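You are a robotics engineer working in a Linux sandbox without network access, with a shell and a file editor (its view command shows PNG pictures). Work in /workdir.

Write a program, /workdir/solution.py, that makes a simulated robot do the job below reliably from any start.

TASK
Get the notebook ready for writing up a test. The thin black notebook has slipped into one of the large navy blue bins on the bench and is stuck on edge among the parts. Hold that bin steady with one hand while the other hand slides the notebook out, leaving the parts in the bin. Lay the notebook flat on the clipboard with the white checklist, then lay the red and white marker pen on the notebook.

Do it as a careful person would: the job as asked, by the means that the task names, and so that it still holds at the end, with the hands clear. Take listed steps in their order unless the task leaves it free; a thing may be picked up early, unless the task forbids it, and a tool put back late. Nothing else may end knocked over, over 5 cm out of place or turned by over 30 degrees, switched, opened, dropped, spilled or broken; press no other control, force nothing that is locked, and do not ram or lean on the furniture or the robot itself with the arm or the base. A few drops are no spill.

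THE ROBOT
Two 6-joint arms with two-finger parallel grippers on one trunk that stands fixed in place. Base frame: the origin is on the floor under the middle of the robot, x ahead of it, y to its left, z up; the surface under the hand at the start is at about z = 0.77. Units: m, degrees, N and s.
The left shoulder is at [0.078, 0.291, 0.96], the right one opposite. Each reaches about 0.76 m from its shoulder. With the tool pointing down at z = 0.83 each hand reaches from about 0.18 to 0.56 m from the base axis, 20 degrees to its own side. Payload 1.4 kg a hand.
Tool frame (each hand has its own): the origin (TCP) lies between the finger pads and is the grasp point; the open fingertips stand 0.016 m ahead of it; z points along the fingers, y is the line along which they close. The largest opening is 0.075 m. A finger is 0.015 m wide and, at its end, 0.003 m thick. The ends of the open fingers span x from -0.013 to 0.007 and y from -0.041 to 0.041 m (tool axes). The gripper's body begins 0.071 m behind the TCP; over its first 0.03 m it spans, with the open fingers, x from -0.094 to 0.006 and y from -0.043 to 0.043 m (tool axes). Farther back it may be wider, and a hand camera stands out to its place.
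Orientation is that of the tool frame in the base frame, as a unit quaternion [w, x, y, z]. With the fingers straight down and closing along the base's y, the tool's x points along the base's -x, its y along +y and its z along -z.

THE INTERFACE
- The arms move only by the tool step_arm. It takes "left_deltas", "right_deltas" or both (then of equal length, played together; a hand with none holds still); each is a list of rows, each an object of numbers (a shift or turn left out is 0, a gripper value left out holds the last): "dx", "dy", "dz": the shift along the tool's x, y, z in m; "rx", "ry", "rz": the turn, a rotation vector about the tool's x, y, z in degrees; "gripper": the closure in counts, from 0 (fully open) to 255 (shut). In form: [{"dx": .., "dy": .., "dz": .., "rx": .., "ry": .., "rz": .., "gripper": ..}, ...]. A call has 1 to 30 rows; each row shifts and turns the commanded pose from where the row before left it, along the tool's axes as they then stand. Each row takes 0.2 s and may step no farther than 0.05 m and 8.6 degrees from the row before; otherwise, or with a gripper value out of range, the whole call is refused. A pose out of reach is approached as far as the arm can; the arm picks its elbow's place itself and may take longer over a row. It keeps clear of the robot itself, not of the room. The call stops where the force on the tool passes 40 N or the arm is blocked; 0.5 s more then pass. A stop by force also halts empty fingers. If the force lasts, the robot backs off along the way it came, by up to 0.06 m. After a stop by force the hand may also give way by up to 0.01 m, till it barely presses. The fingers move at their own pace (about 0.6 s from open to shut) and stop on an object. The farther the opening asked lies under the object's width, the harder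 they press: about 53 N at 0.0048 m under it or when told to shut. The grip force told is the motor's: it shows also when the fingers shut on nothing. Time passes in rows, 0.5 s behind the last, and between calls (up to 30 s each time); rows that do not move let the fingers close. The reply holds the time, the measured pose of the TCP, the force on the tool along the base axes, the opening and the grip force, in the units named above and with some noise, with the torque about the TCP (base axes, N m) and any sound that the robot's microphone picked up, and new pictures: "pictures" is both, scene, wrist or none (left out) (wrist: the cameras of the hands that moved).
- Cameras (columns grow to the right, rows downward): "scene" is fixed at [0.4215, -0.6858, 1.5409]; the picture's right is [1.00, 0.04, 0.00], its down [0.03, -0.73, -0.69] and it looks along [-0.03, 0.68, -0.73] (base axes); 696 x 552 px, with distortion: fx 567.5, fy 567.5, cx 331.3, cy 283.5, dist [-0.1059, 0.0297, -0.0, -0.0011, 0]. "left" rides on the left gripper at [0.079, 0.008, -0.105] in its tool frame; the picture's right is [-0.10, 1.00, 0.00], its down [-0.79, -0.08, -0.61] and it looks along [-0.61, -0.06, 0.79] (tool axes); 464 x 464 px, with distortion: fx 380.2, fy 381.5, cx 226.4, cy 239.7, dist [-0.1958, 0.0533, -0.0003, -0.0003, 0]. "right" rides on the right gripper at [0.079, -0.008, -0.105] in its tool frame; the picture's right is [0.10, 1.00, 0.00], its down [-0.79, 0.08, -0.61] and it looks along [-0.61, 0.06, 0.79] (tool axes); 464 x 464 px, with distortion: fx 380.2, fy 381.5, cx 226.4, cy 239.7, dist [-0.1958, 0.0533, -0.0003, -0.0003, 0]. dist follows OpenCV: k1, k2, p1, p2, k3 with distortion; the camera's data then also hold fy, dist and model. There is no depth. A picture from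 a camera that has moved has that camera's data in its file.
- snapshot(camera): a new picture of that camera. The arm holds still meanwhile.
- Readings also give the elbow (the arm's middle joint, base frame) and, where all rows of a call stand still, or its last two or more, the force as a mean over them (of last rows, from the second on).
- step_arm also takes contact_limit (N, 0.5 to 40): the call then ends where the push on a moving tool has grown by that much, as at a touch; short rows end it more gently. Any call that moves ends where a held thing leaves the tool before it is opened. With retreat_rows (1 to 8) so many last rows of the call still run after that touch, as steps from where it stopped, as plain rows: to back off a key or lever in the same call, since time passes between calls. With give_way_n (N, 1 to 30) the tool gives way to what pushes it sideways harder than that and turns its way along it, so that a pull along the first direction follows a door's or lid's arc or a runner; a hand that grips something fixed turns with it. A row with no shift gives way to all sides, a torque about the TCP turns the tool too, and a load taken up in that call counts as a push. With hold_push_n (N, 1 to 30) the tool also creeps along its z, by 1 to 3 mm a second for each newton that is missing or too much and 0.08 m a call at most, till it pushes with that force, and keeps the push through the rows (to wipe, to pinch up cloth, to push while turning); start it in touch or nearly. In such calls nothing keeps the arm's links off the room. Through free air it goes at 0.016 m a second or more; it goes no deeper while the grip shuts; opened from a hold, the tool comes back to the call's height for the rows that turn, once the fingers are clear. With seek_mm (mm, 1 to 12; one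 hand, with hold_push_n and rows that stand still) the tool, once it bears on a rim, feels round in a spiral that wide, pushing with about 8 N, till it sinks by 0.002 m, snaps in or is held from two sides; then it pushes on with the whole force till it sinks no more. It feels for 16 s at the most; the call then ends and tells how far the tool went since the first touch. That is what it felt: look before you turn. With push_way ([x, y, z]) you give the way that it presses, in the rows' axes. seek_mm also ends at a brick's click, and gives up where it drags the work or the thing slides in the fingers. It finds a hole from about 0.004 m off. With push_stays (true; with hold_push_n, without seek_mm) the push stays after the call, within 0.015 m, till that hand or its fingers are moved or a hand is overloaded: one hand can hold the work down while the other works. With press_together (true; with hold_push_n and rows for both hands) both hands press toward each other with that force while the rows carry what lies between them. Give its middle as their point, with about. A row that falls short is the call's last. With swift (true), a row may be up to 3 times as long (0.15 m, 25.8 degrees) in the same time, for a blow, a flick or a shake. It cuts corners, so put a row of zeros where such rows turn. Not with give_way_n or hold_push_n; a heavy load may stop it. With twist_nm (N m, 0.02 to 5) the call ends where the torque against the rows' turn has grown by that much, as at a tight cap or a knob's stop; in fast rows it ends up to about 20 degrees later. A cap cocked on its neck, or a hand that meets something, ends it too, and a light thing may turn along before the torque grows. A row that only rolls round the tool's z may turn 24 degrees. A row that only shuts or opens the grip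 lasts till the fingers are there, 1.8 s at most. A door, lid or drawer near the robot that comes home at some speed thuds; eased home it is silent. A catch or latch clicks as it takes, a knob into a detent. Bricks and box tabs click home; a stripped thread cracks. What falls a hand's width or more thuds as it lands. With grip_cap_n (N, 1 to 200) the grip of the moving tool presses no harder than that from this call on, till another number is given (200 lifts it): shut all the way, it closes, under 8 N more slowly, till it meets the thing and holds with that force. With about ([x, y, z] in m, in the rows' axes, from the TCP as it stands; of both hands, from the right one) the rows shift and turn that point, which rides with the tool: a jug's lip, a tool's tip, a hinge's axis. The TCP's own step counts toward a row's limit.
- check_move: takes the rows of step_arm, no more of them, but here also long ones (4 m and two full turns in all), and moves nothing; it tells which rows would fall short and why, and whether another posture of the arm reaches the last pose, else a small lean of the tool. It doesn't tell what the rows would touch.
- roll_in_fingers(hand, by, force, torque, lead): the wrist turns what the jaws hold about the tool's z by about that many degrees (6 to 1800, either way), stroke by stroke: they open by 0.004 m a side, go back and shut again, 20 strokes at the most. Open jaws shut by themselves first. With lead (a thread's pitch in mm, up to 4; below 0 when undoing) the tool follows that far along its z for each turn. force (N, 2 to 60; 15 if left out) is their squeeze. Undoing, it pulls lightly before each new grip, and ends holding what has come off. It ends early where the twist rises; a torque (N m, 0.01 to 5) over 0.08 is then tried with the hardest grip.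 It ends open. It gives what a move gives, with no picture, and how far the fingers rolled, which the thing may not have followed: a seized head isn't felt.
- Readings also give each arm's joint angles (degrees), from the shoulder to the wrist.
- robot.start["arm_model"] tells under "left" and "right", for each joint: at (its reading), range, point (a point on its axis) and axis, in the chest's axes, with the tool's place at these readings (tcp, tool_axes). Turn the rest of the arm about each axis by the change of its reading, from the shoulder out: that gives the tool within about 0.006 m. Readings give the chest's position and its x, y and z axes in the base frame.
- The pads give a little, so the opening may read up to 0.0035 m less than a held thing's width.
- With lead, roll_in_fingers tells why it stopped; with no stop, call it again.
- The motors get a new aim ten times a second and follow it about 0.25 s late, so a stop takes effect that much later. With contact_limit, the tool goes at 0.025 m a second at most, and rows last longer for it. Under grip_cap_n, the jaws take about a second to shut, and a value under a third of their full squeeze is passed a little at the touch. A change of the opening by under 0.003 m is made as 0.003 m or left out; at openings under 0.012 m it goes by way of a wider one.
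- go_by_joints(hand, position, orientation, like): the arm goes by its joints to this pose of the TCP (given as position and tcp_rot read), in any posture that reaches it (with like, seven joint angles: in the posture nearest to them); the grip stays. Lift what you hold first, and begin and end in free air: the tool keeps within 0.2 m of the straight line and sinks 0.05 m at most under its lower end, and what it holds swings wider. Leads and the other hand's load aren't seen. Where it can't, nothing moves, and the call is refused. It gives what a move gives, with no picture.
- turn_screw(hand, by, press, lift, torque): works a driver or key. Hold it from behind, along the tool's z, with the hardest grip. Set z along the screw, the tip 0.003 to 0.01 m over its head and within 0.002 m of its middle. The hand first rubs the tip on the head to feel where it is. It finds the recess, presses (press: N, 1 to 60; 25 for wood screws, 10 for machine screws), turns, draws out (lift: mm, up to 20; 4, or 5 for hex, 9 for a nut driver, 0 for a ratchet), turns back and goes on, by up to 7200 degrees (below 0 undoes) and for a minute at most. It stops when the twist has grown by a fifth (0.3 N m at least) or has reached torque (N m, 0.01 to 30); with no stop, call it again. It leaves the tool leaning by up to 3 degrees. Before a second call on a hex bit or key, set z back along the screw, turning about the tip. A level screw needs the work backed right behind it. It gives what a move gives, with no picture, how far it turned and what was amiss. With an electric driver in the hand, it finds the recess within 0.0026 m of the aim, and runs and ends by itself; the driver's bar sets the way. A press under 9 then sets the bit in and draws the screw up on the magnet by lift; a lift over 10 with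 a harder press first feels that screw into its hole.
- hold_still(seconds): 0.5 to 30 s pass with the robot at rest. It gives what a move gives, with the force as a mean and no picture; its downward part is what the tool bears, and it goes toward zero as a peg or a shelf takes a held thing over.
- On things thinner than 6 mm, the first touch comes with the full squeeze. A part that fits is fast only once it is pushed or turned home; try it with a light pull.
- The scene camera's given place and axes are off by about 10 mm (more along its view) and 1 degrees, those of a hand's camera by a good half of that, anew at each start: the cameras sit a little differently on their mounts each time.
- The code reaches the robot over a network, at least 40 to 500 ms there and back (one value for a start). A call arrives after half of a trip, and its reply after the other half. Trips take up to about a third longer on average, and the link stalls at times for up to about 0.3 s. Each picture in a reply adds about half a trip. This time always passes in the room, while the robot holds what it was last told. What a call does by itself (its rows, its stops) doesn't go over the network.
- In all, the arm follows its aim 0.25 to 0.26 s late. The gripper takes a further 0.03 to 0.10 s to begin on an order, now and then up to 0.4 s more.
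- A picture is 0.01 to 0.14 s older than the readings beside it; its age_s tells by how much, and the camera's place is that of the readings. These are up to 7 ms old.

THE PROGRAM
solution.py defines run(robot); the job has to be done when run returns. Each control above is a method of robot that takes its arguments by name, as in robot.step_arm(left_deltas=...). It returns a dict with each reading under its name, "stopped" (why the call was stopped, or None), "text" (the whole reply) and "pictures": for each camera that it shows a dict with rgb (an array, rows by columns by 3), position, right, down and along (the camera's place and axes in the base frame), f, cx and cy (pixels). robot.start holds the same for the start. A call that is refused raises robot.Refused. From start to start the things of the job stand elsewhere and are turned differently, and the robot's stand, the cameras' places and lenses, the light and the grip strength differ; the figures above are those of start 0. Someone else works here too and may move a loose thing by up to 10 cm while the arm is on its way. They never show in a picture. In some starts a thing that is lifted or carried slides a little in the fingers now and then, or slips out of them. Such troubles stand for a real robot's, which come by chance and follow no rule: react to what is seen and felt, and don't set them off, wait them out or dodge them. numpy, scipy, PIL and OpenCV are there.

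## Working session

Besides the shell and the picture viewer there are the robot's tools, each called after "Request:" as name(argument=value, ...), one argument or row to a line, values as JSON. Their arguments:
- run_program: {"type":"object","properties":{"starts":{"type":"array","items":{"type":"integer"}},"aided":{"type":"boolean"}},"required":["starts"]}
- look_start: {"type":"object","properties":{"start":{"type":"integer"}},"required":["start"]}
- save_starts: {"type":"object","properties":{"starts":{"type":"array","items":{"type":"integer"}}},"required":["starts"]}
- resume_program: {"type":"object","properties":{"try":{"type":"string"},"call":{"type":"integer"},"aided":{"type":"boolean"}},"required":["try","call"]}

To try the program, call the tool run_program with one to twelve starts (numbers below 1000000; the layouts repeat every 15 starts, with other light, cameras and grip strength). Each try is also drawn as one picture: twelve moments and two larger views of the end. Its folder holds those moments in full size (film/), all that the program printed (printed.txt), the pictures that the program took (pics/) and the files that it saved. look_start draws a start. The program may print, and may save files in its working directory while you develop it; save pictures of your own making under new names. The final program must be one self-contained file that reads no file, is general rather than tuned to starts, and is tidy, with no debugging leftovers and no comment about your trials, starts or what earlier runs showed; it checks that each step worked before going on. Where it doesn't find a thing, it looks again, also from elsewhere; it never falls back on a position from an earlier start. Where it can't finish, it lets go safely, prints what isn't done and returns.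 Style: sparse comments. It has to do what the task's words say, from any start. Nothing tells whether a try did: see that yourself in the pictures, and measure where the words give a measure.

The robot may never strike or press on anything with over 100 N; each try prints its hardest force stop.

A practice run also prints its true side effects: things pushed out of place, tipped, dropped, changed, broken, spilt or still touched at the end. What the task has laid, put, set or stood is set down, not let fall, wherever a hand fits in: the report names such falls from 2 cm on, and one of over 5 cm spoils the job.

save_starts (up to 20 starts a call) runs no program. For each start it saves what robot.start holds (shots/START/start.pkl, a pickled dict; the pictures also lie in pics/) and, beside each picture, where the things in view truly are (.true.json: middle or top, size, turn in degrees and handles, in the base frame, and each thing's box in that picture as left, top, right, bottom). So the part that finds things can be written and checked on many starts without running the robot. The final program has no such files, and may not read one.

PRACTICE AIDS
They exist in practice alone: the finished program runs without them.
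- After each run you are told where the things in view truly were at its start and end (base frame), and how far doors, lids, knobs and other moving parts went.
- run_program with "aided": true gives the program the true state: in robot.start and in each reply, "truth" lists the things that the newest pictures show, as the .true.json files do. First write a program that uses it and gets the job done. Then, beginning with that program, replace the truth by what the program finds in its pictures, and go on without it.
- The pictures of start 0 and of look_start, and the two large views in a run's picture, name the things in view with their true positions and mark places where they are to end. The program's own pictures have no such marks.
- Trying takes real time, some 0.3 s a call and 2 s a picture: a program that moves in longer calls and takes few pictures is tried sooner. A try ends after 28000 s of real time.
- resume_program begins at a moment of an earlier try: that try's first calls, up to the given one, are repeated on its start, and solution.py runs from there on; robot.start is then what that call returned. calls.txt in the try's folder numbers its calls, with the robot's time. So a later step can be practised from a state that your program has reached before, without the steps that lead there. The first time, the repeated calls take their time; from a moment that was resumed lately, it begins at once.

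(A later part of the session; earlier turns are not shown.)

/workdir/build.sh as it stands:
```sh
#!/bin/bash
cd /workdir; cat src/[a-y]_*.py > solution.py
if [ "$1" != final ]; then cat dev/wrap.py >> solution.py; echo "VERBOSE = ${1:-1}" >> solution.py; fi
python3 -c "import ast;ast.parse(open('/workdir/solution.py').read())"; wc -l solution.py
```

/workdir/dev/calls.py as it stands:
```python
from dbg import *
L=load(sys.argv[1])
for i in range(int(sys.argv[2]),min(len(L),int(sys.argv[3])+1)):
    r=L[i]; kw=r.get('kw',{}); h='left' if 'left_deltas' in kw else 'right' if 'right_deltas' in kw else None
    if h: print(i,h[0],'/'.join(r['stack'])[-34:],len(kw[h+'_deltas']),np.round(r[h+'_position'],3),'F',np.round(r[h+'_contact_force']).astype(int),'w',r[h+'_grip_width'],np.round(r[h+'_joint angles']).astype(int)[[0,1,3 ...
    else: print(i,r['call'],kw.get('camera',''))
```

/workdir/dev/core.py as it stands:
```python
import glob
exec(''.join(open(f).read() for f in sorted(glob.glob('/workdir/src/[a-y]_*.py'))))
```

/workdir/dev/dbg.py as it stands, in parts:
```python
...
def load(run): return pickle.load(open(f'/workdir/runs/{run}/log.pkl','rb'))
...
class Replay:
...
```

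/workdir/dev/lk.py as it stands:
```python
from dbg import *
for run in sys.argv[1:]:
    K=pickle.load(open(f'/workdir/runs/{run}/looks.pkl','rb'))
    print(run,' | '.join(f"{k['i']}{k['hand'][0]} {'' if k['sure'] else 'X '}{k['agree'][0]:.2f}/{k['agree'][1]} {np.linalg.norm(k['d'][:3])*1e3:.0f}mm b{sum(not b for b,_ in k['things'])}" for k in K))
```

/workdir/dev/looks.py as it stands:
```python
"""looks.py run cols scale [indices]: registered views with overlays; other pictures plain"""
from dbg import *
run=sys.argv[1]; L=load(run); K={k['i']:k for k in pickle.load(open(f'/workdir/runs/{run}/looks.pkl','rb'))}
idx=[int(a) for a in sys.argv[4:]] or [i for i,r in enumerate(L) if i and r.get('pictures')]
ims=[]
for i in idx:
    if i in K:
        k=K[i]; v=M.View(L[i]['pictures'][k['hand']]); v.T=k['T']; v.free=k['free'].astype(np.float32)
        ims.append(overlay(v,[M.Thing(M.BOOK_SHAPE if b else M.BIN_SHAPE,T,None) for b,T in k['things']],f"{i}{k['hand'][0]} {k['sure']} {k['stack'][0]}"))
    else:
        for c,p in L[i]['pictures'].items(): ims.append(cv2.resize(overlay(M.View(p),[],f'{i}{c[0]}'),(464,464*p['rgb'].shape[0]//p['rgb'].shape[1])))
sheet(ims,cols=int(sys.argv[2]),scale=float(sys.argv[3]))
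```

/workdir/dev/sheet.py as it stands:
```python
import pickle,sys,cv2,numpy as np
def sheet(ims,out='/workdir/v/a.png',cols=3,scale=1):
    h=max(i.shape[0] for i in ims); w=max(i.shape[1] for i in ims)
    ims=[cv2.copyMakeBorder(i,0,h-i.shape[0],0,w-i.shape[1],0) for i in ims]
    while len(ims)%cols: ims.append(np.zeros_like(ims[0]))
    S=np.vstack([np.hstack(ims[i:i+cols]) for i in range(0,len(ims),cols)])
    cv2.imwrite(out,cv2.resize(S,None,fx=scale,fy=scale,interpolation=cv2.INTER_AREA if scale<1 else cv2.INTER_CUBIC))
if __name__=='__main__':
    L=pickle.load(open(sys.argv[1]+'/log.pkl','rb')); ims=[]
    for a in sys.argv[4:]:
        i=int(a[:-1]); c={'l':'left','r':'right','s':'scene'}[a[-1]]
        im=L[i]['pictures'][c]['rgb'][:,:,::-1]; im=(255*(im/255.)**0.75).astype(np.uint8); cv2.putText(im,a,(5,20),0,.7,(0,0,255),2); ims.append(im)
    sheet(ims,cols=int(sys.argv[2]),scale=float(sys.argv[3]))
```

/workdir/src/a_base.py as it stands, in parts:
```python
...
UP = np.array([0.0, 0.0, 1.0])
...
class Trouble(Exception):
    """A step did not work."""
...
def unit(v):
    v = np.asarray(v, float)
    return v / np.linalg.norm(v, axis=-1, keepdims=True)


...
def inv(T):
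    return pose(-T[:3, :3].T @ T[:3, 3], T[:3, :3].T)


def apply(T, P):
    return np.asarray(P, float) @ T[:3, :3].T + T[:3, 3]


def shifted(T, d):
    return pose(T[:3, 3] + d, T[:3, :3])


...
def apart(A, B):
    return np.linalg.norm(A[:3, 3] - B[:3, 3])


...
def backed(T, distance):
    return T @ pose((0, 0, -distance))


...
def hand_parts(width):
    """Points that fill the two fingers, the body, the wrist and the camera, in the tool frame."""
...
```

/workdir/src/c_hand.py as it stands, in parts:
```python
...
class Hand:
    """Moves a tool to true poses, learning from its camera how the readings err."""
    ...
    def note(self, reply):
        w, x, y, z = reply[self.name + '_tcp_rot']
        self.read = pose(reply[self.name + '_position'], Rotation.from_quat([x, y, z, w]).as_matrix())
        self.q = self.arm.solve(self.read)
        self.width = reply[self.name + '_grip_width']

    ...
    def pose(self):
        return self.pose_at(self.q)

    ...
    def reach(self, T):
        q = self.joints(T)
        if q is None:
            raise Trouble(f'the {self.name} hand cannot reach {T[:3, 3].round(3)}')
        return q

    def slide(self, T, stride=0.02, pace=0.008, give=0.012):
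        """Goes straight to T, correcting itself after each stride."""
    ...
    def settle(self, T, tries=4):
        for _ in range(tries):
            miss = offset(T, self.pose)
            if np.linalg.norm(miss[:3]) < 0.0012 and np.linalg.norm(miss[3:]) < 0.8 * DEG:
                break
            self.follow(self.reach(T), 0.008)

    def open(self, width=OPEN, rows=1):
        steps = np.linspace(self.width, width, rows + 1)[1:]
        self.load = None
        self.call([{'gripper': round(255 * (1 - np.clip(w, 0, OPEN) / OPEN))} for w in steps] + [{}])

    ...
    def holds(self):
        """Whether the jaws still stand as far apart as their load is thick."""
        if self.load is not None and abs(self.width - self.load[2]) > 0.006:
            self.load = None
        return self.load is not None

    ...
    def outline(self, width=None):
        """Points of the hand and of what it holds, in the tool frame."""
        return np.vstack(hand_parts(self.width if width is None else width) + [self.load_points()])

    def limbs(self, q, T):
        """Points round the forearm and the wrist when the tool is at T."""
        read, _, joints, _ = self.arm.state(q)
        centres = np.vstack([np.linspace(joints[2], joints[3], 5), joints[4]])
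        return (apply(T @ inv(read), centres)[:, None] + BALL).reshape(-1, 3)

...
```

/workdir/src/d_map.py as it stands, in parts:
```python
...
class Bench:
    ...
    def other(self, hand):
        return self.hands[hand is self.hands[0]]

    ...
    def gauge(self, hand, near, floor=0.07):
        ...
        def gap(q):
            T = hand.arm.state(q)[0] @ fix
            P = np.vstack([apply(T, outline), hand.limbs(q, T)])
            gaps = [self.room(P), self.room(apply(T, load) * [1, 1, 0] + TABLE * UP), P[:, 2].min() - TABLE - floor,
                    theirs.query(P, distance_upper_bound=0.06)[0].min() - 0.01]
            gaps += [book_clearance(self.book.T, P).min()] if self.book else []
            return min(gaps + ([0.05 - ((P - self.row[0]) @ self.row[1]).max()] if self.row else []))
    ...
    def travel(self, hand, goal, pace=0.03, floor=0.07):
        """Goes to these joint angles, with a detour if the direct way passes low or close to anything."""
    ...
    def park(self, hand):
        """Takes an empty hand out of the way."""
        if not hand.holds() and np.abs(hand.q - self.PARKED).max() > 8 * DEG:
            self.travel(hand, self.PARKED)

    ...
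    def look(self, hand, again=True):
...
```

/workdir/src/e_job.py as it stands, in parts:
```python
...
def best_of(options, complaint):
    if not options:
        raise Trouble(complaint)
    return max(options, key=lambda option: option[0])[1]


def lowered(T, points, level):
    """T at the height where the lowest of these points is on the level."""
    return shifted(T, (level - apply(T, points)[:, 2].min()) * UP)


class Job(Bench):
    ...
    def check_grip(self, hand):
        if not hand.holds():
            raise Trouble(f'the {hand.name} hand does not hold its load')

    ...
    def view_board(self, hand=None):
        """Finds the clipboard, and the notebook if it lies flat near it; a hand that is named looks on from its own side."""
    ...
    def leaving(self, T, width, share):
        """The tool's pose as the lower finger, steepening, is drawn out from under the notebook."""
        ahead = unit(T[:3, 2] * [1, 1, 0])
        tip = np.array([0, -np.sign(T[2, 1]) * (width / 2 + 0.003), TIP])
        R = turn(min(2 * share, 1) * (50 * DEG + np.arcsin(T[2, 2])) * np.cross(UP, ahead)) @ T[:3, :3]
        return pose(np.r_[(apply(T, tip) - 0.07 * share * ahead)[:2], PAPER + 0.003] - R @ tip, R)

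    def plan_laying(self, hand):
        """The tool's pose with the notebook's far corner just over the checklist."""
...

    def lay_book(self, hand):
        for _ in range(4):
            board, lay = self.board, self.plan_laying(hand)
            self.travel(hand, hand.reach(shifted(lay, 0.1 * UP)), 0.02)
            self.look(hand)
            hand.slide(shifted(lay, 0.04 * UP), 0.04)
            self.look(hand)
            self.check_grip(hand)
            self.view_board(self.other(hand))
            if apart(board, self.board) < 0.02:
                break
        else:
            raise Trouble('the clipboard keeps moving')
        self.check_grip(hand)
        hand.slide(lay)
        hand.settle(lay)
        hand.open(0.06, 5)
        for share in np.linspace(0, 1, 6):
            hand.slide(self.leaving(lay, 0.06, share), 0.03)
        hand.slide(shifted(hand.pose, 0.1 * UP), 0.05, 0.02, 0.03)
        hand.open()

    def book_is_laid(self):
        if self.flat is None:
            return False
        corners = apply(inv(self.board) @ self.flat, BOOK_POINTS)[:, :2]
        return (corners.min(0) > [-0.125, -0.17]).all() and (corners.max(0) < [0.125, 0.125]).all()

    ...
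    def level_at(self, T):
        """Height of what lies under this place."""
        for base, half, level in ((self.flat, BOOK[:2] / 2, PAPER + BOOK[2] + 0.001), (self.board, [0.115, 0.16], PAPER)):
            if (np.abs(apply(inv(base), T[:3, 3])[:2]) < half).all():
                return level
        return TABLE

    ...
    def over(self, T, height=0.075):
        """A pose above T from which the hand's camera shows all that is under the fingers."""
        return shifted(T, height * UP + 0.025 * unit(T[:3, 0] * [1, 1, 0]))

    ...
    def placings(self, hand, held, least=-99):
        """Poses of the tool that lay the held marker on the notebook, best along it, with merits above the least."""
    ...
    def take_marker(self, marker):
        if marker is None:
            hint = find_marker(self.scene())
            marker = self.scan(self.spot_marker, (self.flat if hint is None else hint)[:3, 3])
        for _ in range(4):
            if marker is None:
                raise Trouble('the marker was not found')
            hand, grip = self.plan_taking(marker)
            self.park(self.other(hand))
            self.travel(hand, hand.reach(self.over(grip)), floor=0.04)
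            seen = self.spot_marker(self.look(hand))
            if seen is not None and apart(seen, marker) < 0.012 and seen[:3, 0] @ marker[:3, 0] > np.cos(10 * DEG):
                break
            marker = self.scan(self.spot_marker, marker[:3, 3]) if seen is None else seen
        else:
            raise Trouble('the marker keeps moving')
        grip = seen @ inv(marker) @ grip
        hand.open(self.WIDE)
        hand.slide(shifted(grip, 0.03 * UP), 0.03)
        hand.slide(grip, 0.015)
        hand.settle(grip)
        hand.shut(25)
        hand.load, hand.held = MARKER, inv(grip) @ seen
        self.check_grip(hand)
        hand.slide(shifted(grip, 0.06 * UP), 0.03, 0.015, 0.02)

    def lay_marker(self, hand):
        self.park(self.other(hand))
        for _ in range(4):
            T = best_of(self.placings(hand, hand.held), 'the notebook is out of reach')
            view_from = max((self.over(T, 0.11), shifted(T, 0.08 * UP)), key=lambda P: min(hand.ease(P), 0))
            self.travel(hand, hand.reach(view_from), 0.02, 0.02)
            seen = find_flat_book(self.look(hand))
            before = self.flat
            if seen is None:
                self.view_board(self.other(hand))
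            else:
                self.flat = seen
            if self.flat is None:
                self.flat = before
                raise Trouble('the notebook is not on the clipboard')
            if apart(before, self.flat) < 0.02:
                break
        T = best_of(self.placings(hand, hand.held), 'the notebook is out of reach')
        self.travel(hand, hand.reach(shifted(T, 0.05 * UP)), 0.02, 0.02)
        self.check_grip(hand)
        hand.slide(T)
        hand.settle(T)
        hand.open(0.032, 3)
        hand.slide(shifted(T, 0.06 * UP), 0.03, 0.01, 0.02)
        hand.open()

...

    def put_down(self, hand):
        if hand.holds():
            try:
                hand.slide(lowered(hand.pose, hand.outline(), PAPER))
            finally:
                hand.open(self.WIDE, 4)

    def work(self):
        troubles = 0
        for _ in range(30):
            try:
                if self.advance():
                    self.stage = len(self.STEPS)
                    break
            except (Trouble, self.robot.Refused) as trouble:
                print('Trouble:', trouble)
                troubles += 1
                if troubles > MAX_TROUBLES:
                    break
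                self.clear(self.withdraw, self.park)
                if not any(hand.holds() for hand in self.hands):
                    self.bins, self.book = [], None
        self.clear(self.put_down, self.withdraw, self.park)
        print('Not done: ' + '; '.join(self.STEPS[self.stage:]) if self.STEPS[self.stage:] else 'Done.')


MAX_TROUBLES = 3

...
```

View /workdir/runs/014_start18/film.png

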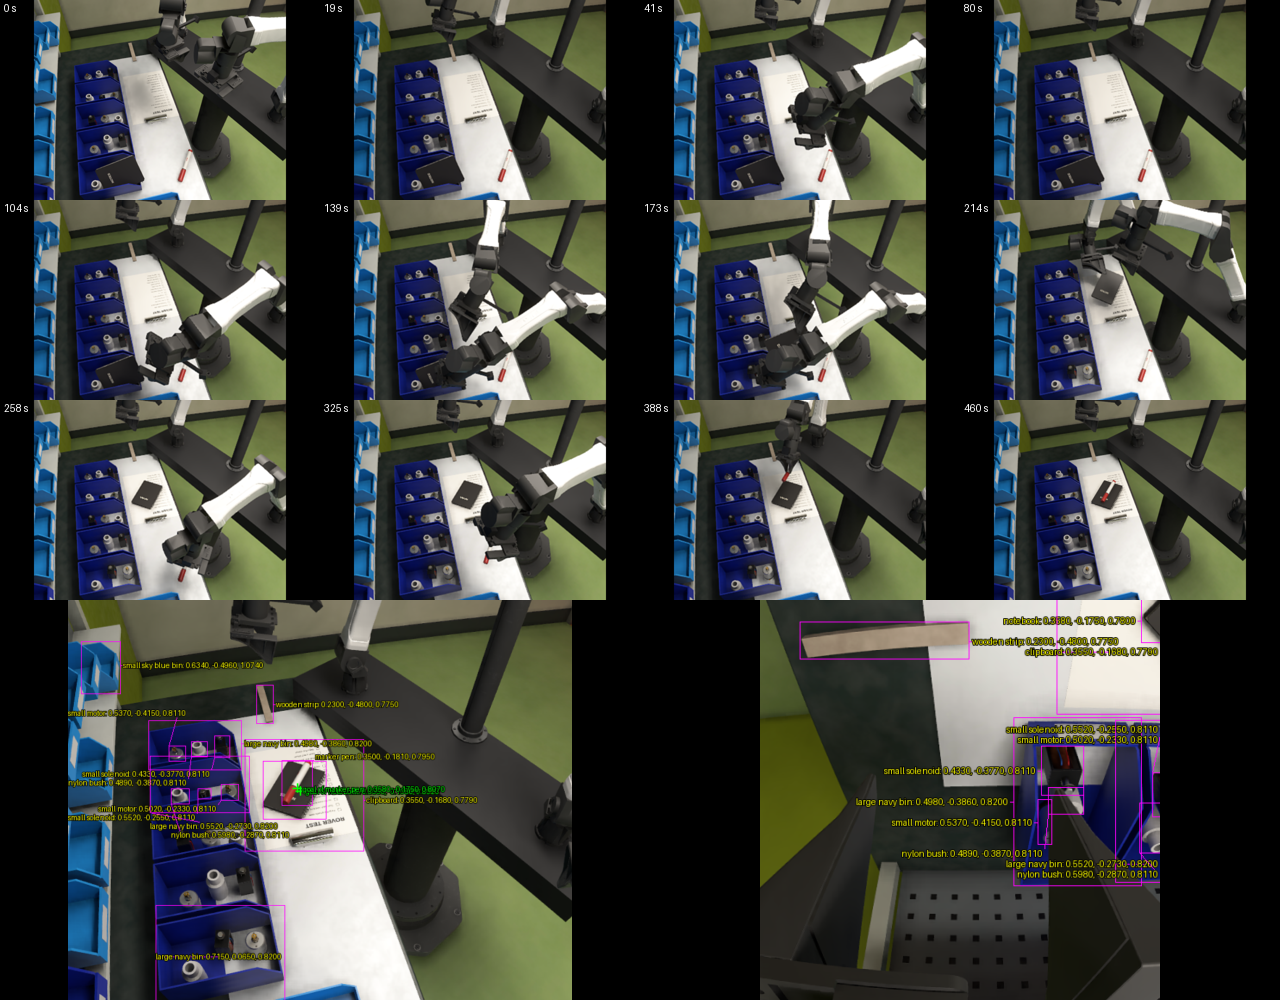

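```bash
cd /workdir/dev && python3 calls.py 014_start18 128 141; python3 lk.py 014_start18 014_start16; python3 - <<'E'
import pickle
K=pickle.load(open('/workdir/runs/014_start18/looks.pkl','rb'))
print([(k['i'],k['stack'][:2]) for k in K if 90<k['i']<206])
E
```

```text
128 snapshot left
129 l take_marker/travel/follow 9 [0.444 0.186 0.864] F [-6  1  1] w 0.075 [14 40 76 64 95 43] 
130 l take_marker/look/picture 5 [0.444 0.187 0.864] F [0 0 1] w 0.075 [14 40 76 64 95 43] 
131 snapshot left
132 l take_marker/open 2 [0.444 0.188 0.863] F [-1  0  0] w 0.05 [14 40 76 64 95 43] 
133 l take_marker/slide/follow 4 [0.457 0.189 0.84 ] F [-3  1  0] w 0.05 [13 45 74 62 95 43] 
134 l take_marker/slide/follow 4 [0.467 0.194 0.817] F [-6  1  1] w 0.05 [12 49 72 61 94 42] 
135 l take_marker/slide/follow 2 [0.468 0.195 0.808] F [-5  2  3] w 0.05 [12 49 74 58 94 41] 
136 l take_marker/slide/follow 2 [0.465 0.195 0.794] F [-1  0  1] w 0.05 [12 51 74 57 94 41] 
137 l take_marker/slide/follow 2 [0.469 0.194 0.787] F [-1  0  2] w 0.05 [12 52 74 55 94 42] 
138 l take_marker/settle/follow 1 [0.468 0.194 0.784] F [1 1 0] w 0.0498 [12 52 75 55 94 42] 
139 l take_marker/settle/follow 1 [0.465 0.195 0.786] F [ 8 -2 -2] w 0.05 [12 51 76 54 94 42] 
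140 l take_marker/settle/follow 1 [0.468 0.195 0.789] F [-4  0  1] w 0.05 [12 51 75 55 94 41] 
141 l take_marker/settle/follow 1 [0.468 0.194 0.786] F [-3  1  2] w 0.05 [12 51 75 54 94 41] 
014_start18 6r 0.74/233 9mm b2 | 9r 0.97/241 10mm b3 | 12r 0.99/160 8mm b3 | 15r 0.99/146 1mm b3 | 18r 0.82/197 7mm b4 | 22l 0.98/234 28mm b5 | 25l 1.00/151 8mm b5 | 30r 0.93/283 4mm b5 | 33r 0.93/206 2mm b5 | 38l 0.99/198 2mm b5 | 41l 0.97/132 10mm b5 | 44l 0.97/209 5mm b5 | 47l 0.88/127 2mm b5 | 51l 0.89/122 2mm b5 | 60r 0.96/162 7mm b5 | 64r 0.88/207 2mm b5 | 96l 0.94/48 1mm b5 | 99r 1.00/161 6mm b5 | 103r 0.99/167 2mm b5 | 106l 0.66/104 6mm b5 | 123r 0.94/178 2mm b5 | 128l 0.96/101 4mm b5 | 131l X 1.00/13 1mm b5 | 154r 0.72/248 0mm b2 | 157r 0.96/200 1mm b3 | 160r 0.99/118 1mm b3 | 163r 0.99/145 1mm b3 | 166r 0.82/199 1mm b4 | 171l 0.96/230 2mm b5 | 174l 0.99/188 2mm b5 | 179r 0.91/194 2mm b5 | 184l 0.95/102 3mm b5 | 188r 0.98/60 2mm b5 | 201r 0.99/133 3mm b5 | 204l 0.95/102 3mm b5 | 212r 0.99/155 0mm b5 | 215l 0.96/100 2mm b5 | 224r 1.00/136 0mm b5 | 227l 0.99/96 1mm b5
014_start16 6r 0.77/247 24mm b2 | 9r 0.80/241 9mm b3 | 12r 0.98/242 5mm b4 | 15r 1.00/150 6mm b4 | 19l 0.90/244 22mm b5 | 22l 0.98/112 3mm b5 | 25l 1.00/145 1mm b5 | 29r 0.84/174 4mm b5 | 33l 0.99/160 7mm b5 | 37r 0.95/174 5mm b5 | 41l 0.99/194 1mm b5 | 44l 0.97/101 6mm b5 | 47l 0.99/186 3mm b5 | 50l 0.92/126 1mm b5 | 54l 0.91/129 1mm b5 | 62r 0.95/284 4mm b5 | 66r 0.93/238 2mm b5 | 92l 0.94/51 0mm b5 | 95r 0.98/145 8mm b5 | 99r 1.00/106 1mm b5 | 102l 0.97/118 7mm b5 | 122r 0.97/168 1mm b5 | 127l 0.95/210 1mm b5 | 131r 0.99/88 3mm b5 | 148r 0.92/92 3mm b5 | 160r 0.97/172 0mm b5
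[(96, ['take_out_book', 'look']), (99, ['lay_book', 'look']), (103, ['lay_book', 'look']), (106, ['lay_book', 'view_board']), (123, ['view_board', 'peer']), (128, ['take_marker', 'scan']), (131, ['take_marker', 'look']), (154, ['map_bins', 'adds_bins']), (157, ['map_bins', 'adds_bins']), (160, ['map_bins', 'adds_bins']), (163, ['map_bins', 'adds_bins']), (166, ['map_bins', 'adds_bins']), (171, ['map_bins', 'adds_bins']), (174, ['map_bins', 'adds_bins']), (179, ['view_board', 'peer']), (184, ['take_marker', 'scan']), (188, ['take_marker', 'look']), (201, ['lay_marker', 'look']), (204, ['lay_marker', 'view_board'])]
```

```bash
cd /workdir/dev && python3 looks.py 014_start18 3 0.85 106 131 184 188 201 204
```

```text
(no output)
```

View /workdir/v/a.png

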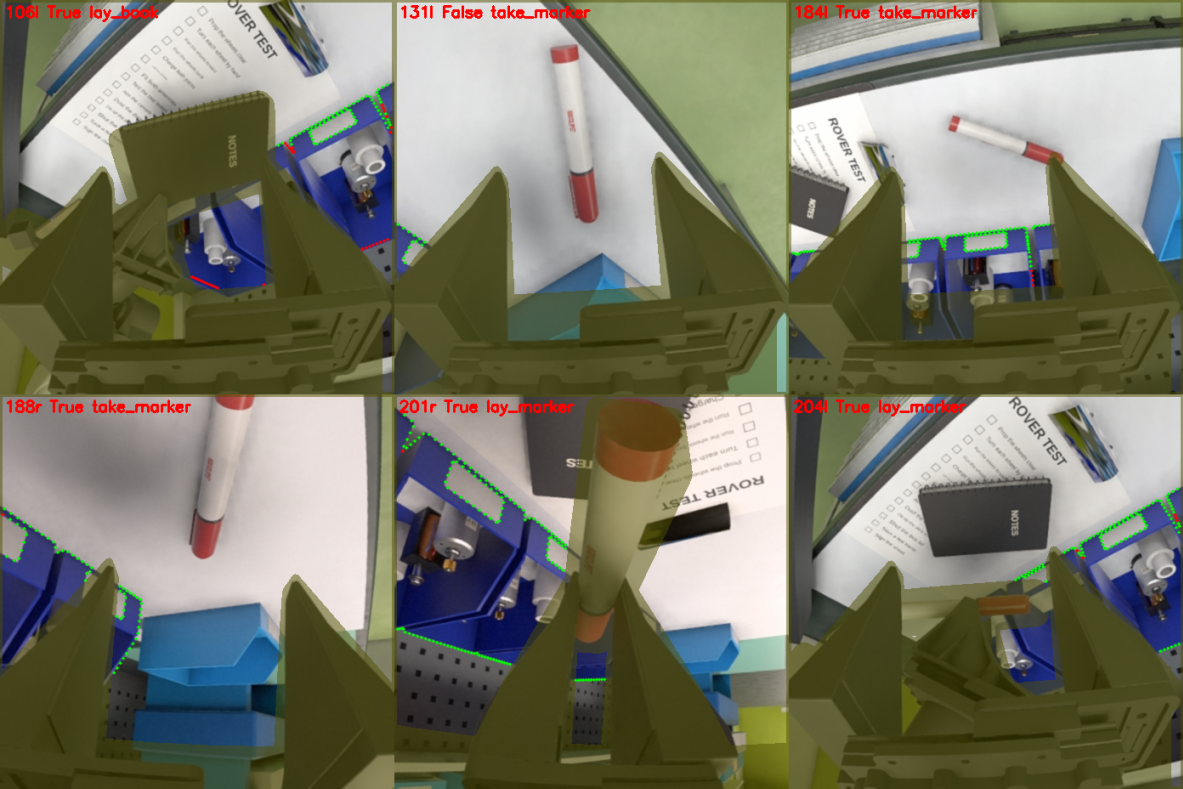

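```bash
cd /workdir/dev && cat > t34.py <<'E'
from dbg import *
from core import *
import glob,os
for d in sorted(glob.glob('/workdir/runs/01[3-9]*')):
    run=os.path.basename(d); L=load(run)
    H=[Hand(Replay(L),n) for n in ('left','right')]; out=[]
    for i,r in enumerate(L):
        if 'left_position' not in r or 'right_position' not in r: continue
        S=[]
        for h in H:
            h.note(r); S.append([apply(h.read,p) for p in hand_parts(h.width)]+[h.limbs(h.q,h.read)])
        D=np.array([[cKDTree(a).query(b)[0].min() for b in S[1]] for a in S[0]])
        out.append((round(D.min(),3),i,tuple(int(x) for x in np.unravel_index(D.argmin(),D.shape)),r.get('stack',[''])[0][:10],'MEET' if 'other arm' in r.get('text','') else ''))
    seen={}
    for o in sorted(out):
        seen.setdefault((o[3],o[4]),o)
    print(run,[o for o in seen.values() if o[0]<0.08])
E
python3 t34.py | sed 's/np.float64//g'
```

```text
013_start1 [((0.018), 58, (2, 0), 'take_out_b', '')]
013_start13 [((0.023), 68, (2, 0), 'take_out_b', '')]
013_start3 [((0.002), 70, (2, 0), 'take_out_b', '')]
013_start5 [((0.013), 63, (2, 0), 'take_out_b', '')]
014_start16 [((0.019), 74, (2, 0), 'take_out_b', '')]
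014_start18 [((0.003), 72, (2, 0), 'take_out_b', ''), ((0.005), 235, (2, 2), 'clear', ''), ((0.013), 205, (2, 5), 'lay_marker', 'MEET'), ((0.016), 208, (2, 3), 'clear', 'MEET'), ((0.017), 202, (2, 3), 'lay_marker', '')]
014_start20 [((0.013), 54, (2, 0), 'take_out_b', ''), ((0.068), 145, (4, 0), 'lay_marker', '')]
014_start28 [((0.018), 64, (2, 0), 'take_out_b', '')]
```

```bash
cd /workdir && python3 - <<'E'
p='src/d_map.py'; s=open(p).read()
s=s.replace("theirs.query(P, distance_upper_bound=0.06)[0].min() - 0.01]","theirs.query(P, distance_upper_bound=0.08)[0].min() - 0.025]")
open(p,'w').write(s)

p='src/e_job.py'; s=open(p).read()
a=s.index("    def lay_book(self, hand):"); b=s.index("    def book_is_laid(self):")
s=s[:a]+'''    def lay_book(self, hand):
        """Lays the notebook down while the other hand watches that the clipboard stays under it."""
        board, lay = self.board, self.plan_laying(hand)
        self.travel(hand, hand.reach(shifted(lay, 0.1 * UP)), 0.02)
        for height in (0.04, 0):
            self.look(hand)
            hand.slide(shifted(lay, height * UP), height or 0.02)
            self.check_grip(hand)
            self.view_board(self.other(hand))
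            if apart(board, self.board) > 0.02:
                raise Trouble('the clipboard has moved')
        hand.settle(lay)
        hand.open(0.06, 5)
        for share in np.linspace(0, 1, 6):
            hand.slide(self.leaving(lay, 0.06, share), 0.03)
        hand.slide(shifted(hand.pose, 0.1 * UP), 0.05, 0.02, 0.03)
        hand.open()

'''+s[b:]
s=s.replace('''        return shifted(T, height * UP + 0.025 * unit(T[:3, 0] * [1, 1, 0]))''','''        return T @ pose((0.025, 0, -height))''')
s=s.replace('''        hand.slide(shifted(grip, 0.03 * UP), 0.03)
        hand.slide(grip, 0.015)''','''        hand.slide(backed(grip, 0.03), 0.03)
        hand.slide(grip, 0.015)''')
s=s.replace('''        T = best_of(self.placings(hand, hand.held), 'the notebook is out of reach')
        self.travel(hand, hand.reach(shifted(T, 0.05 * UP)), 0.02, 0.02)
''','''        T = best_of(self.placings(hand, hand.held), 'the notebook is out of reach')
        self.park(self.other(hand))
        self.travel(hand, hand.reach(shifted(T, 0.05 * UP)), 0.02, 0.02)
''')
s=s.replace('''    def lay_marker(self, hand):
        self.park(self.other(hand))
        for _ in range(4):
''','''    def lay_marker(self, hand):
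        for _ in range(4):
            self.park(self.other(hand))
''')
a=s.index("    def put_down(self, hand):"); b=s.index("    def work(self):")
s=s[:a]+'''    def put_down(self, hand):
        """Sets a load down on the clipboard, to let go of it safely."""
        if hand.holds():
            T = shifted(hand.pose, self.board[:3, 3] - (hand.pose @ hand.held)[:3, 3])
            T = lowered(T, hand.outline(), self.level_at(self.board) + 0.002)
            self.travel(hand, hand.reach(shifted(T, 0.05 * UP)), 0.02, 0.02)
            hand.slide(T)
            hand.open(self.WIDE, 4)

'''+s[b:]
s=s.replace('''            if (np.abs(apply(inv(base), T[:3, 3])[:2]) < half).all():''','''            if base is not None and (np.abs(apply(inv(base), T[:3, 3])[:2]) < half).all():''')
s=s.replace('''                if not any(hand.holds() for hand in self.hands):
''','''                if self.stage < 2 and not any(hand.holds() for hand in self.hands):
''')
s=s.replace("MAX_TROUBLES = 3","MAX_TROUBLES = 4")
open(p,'w').write(s)
E
./build.sh 0
```

```text
1441 solution.py
```

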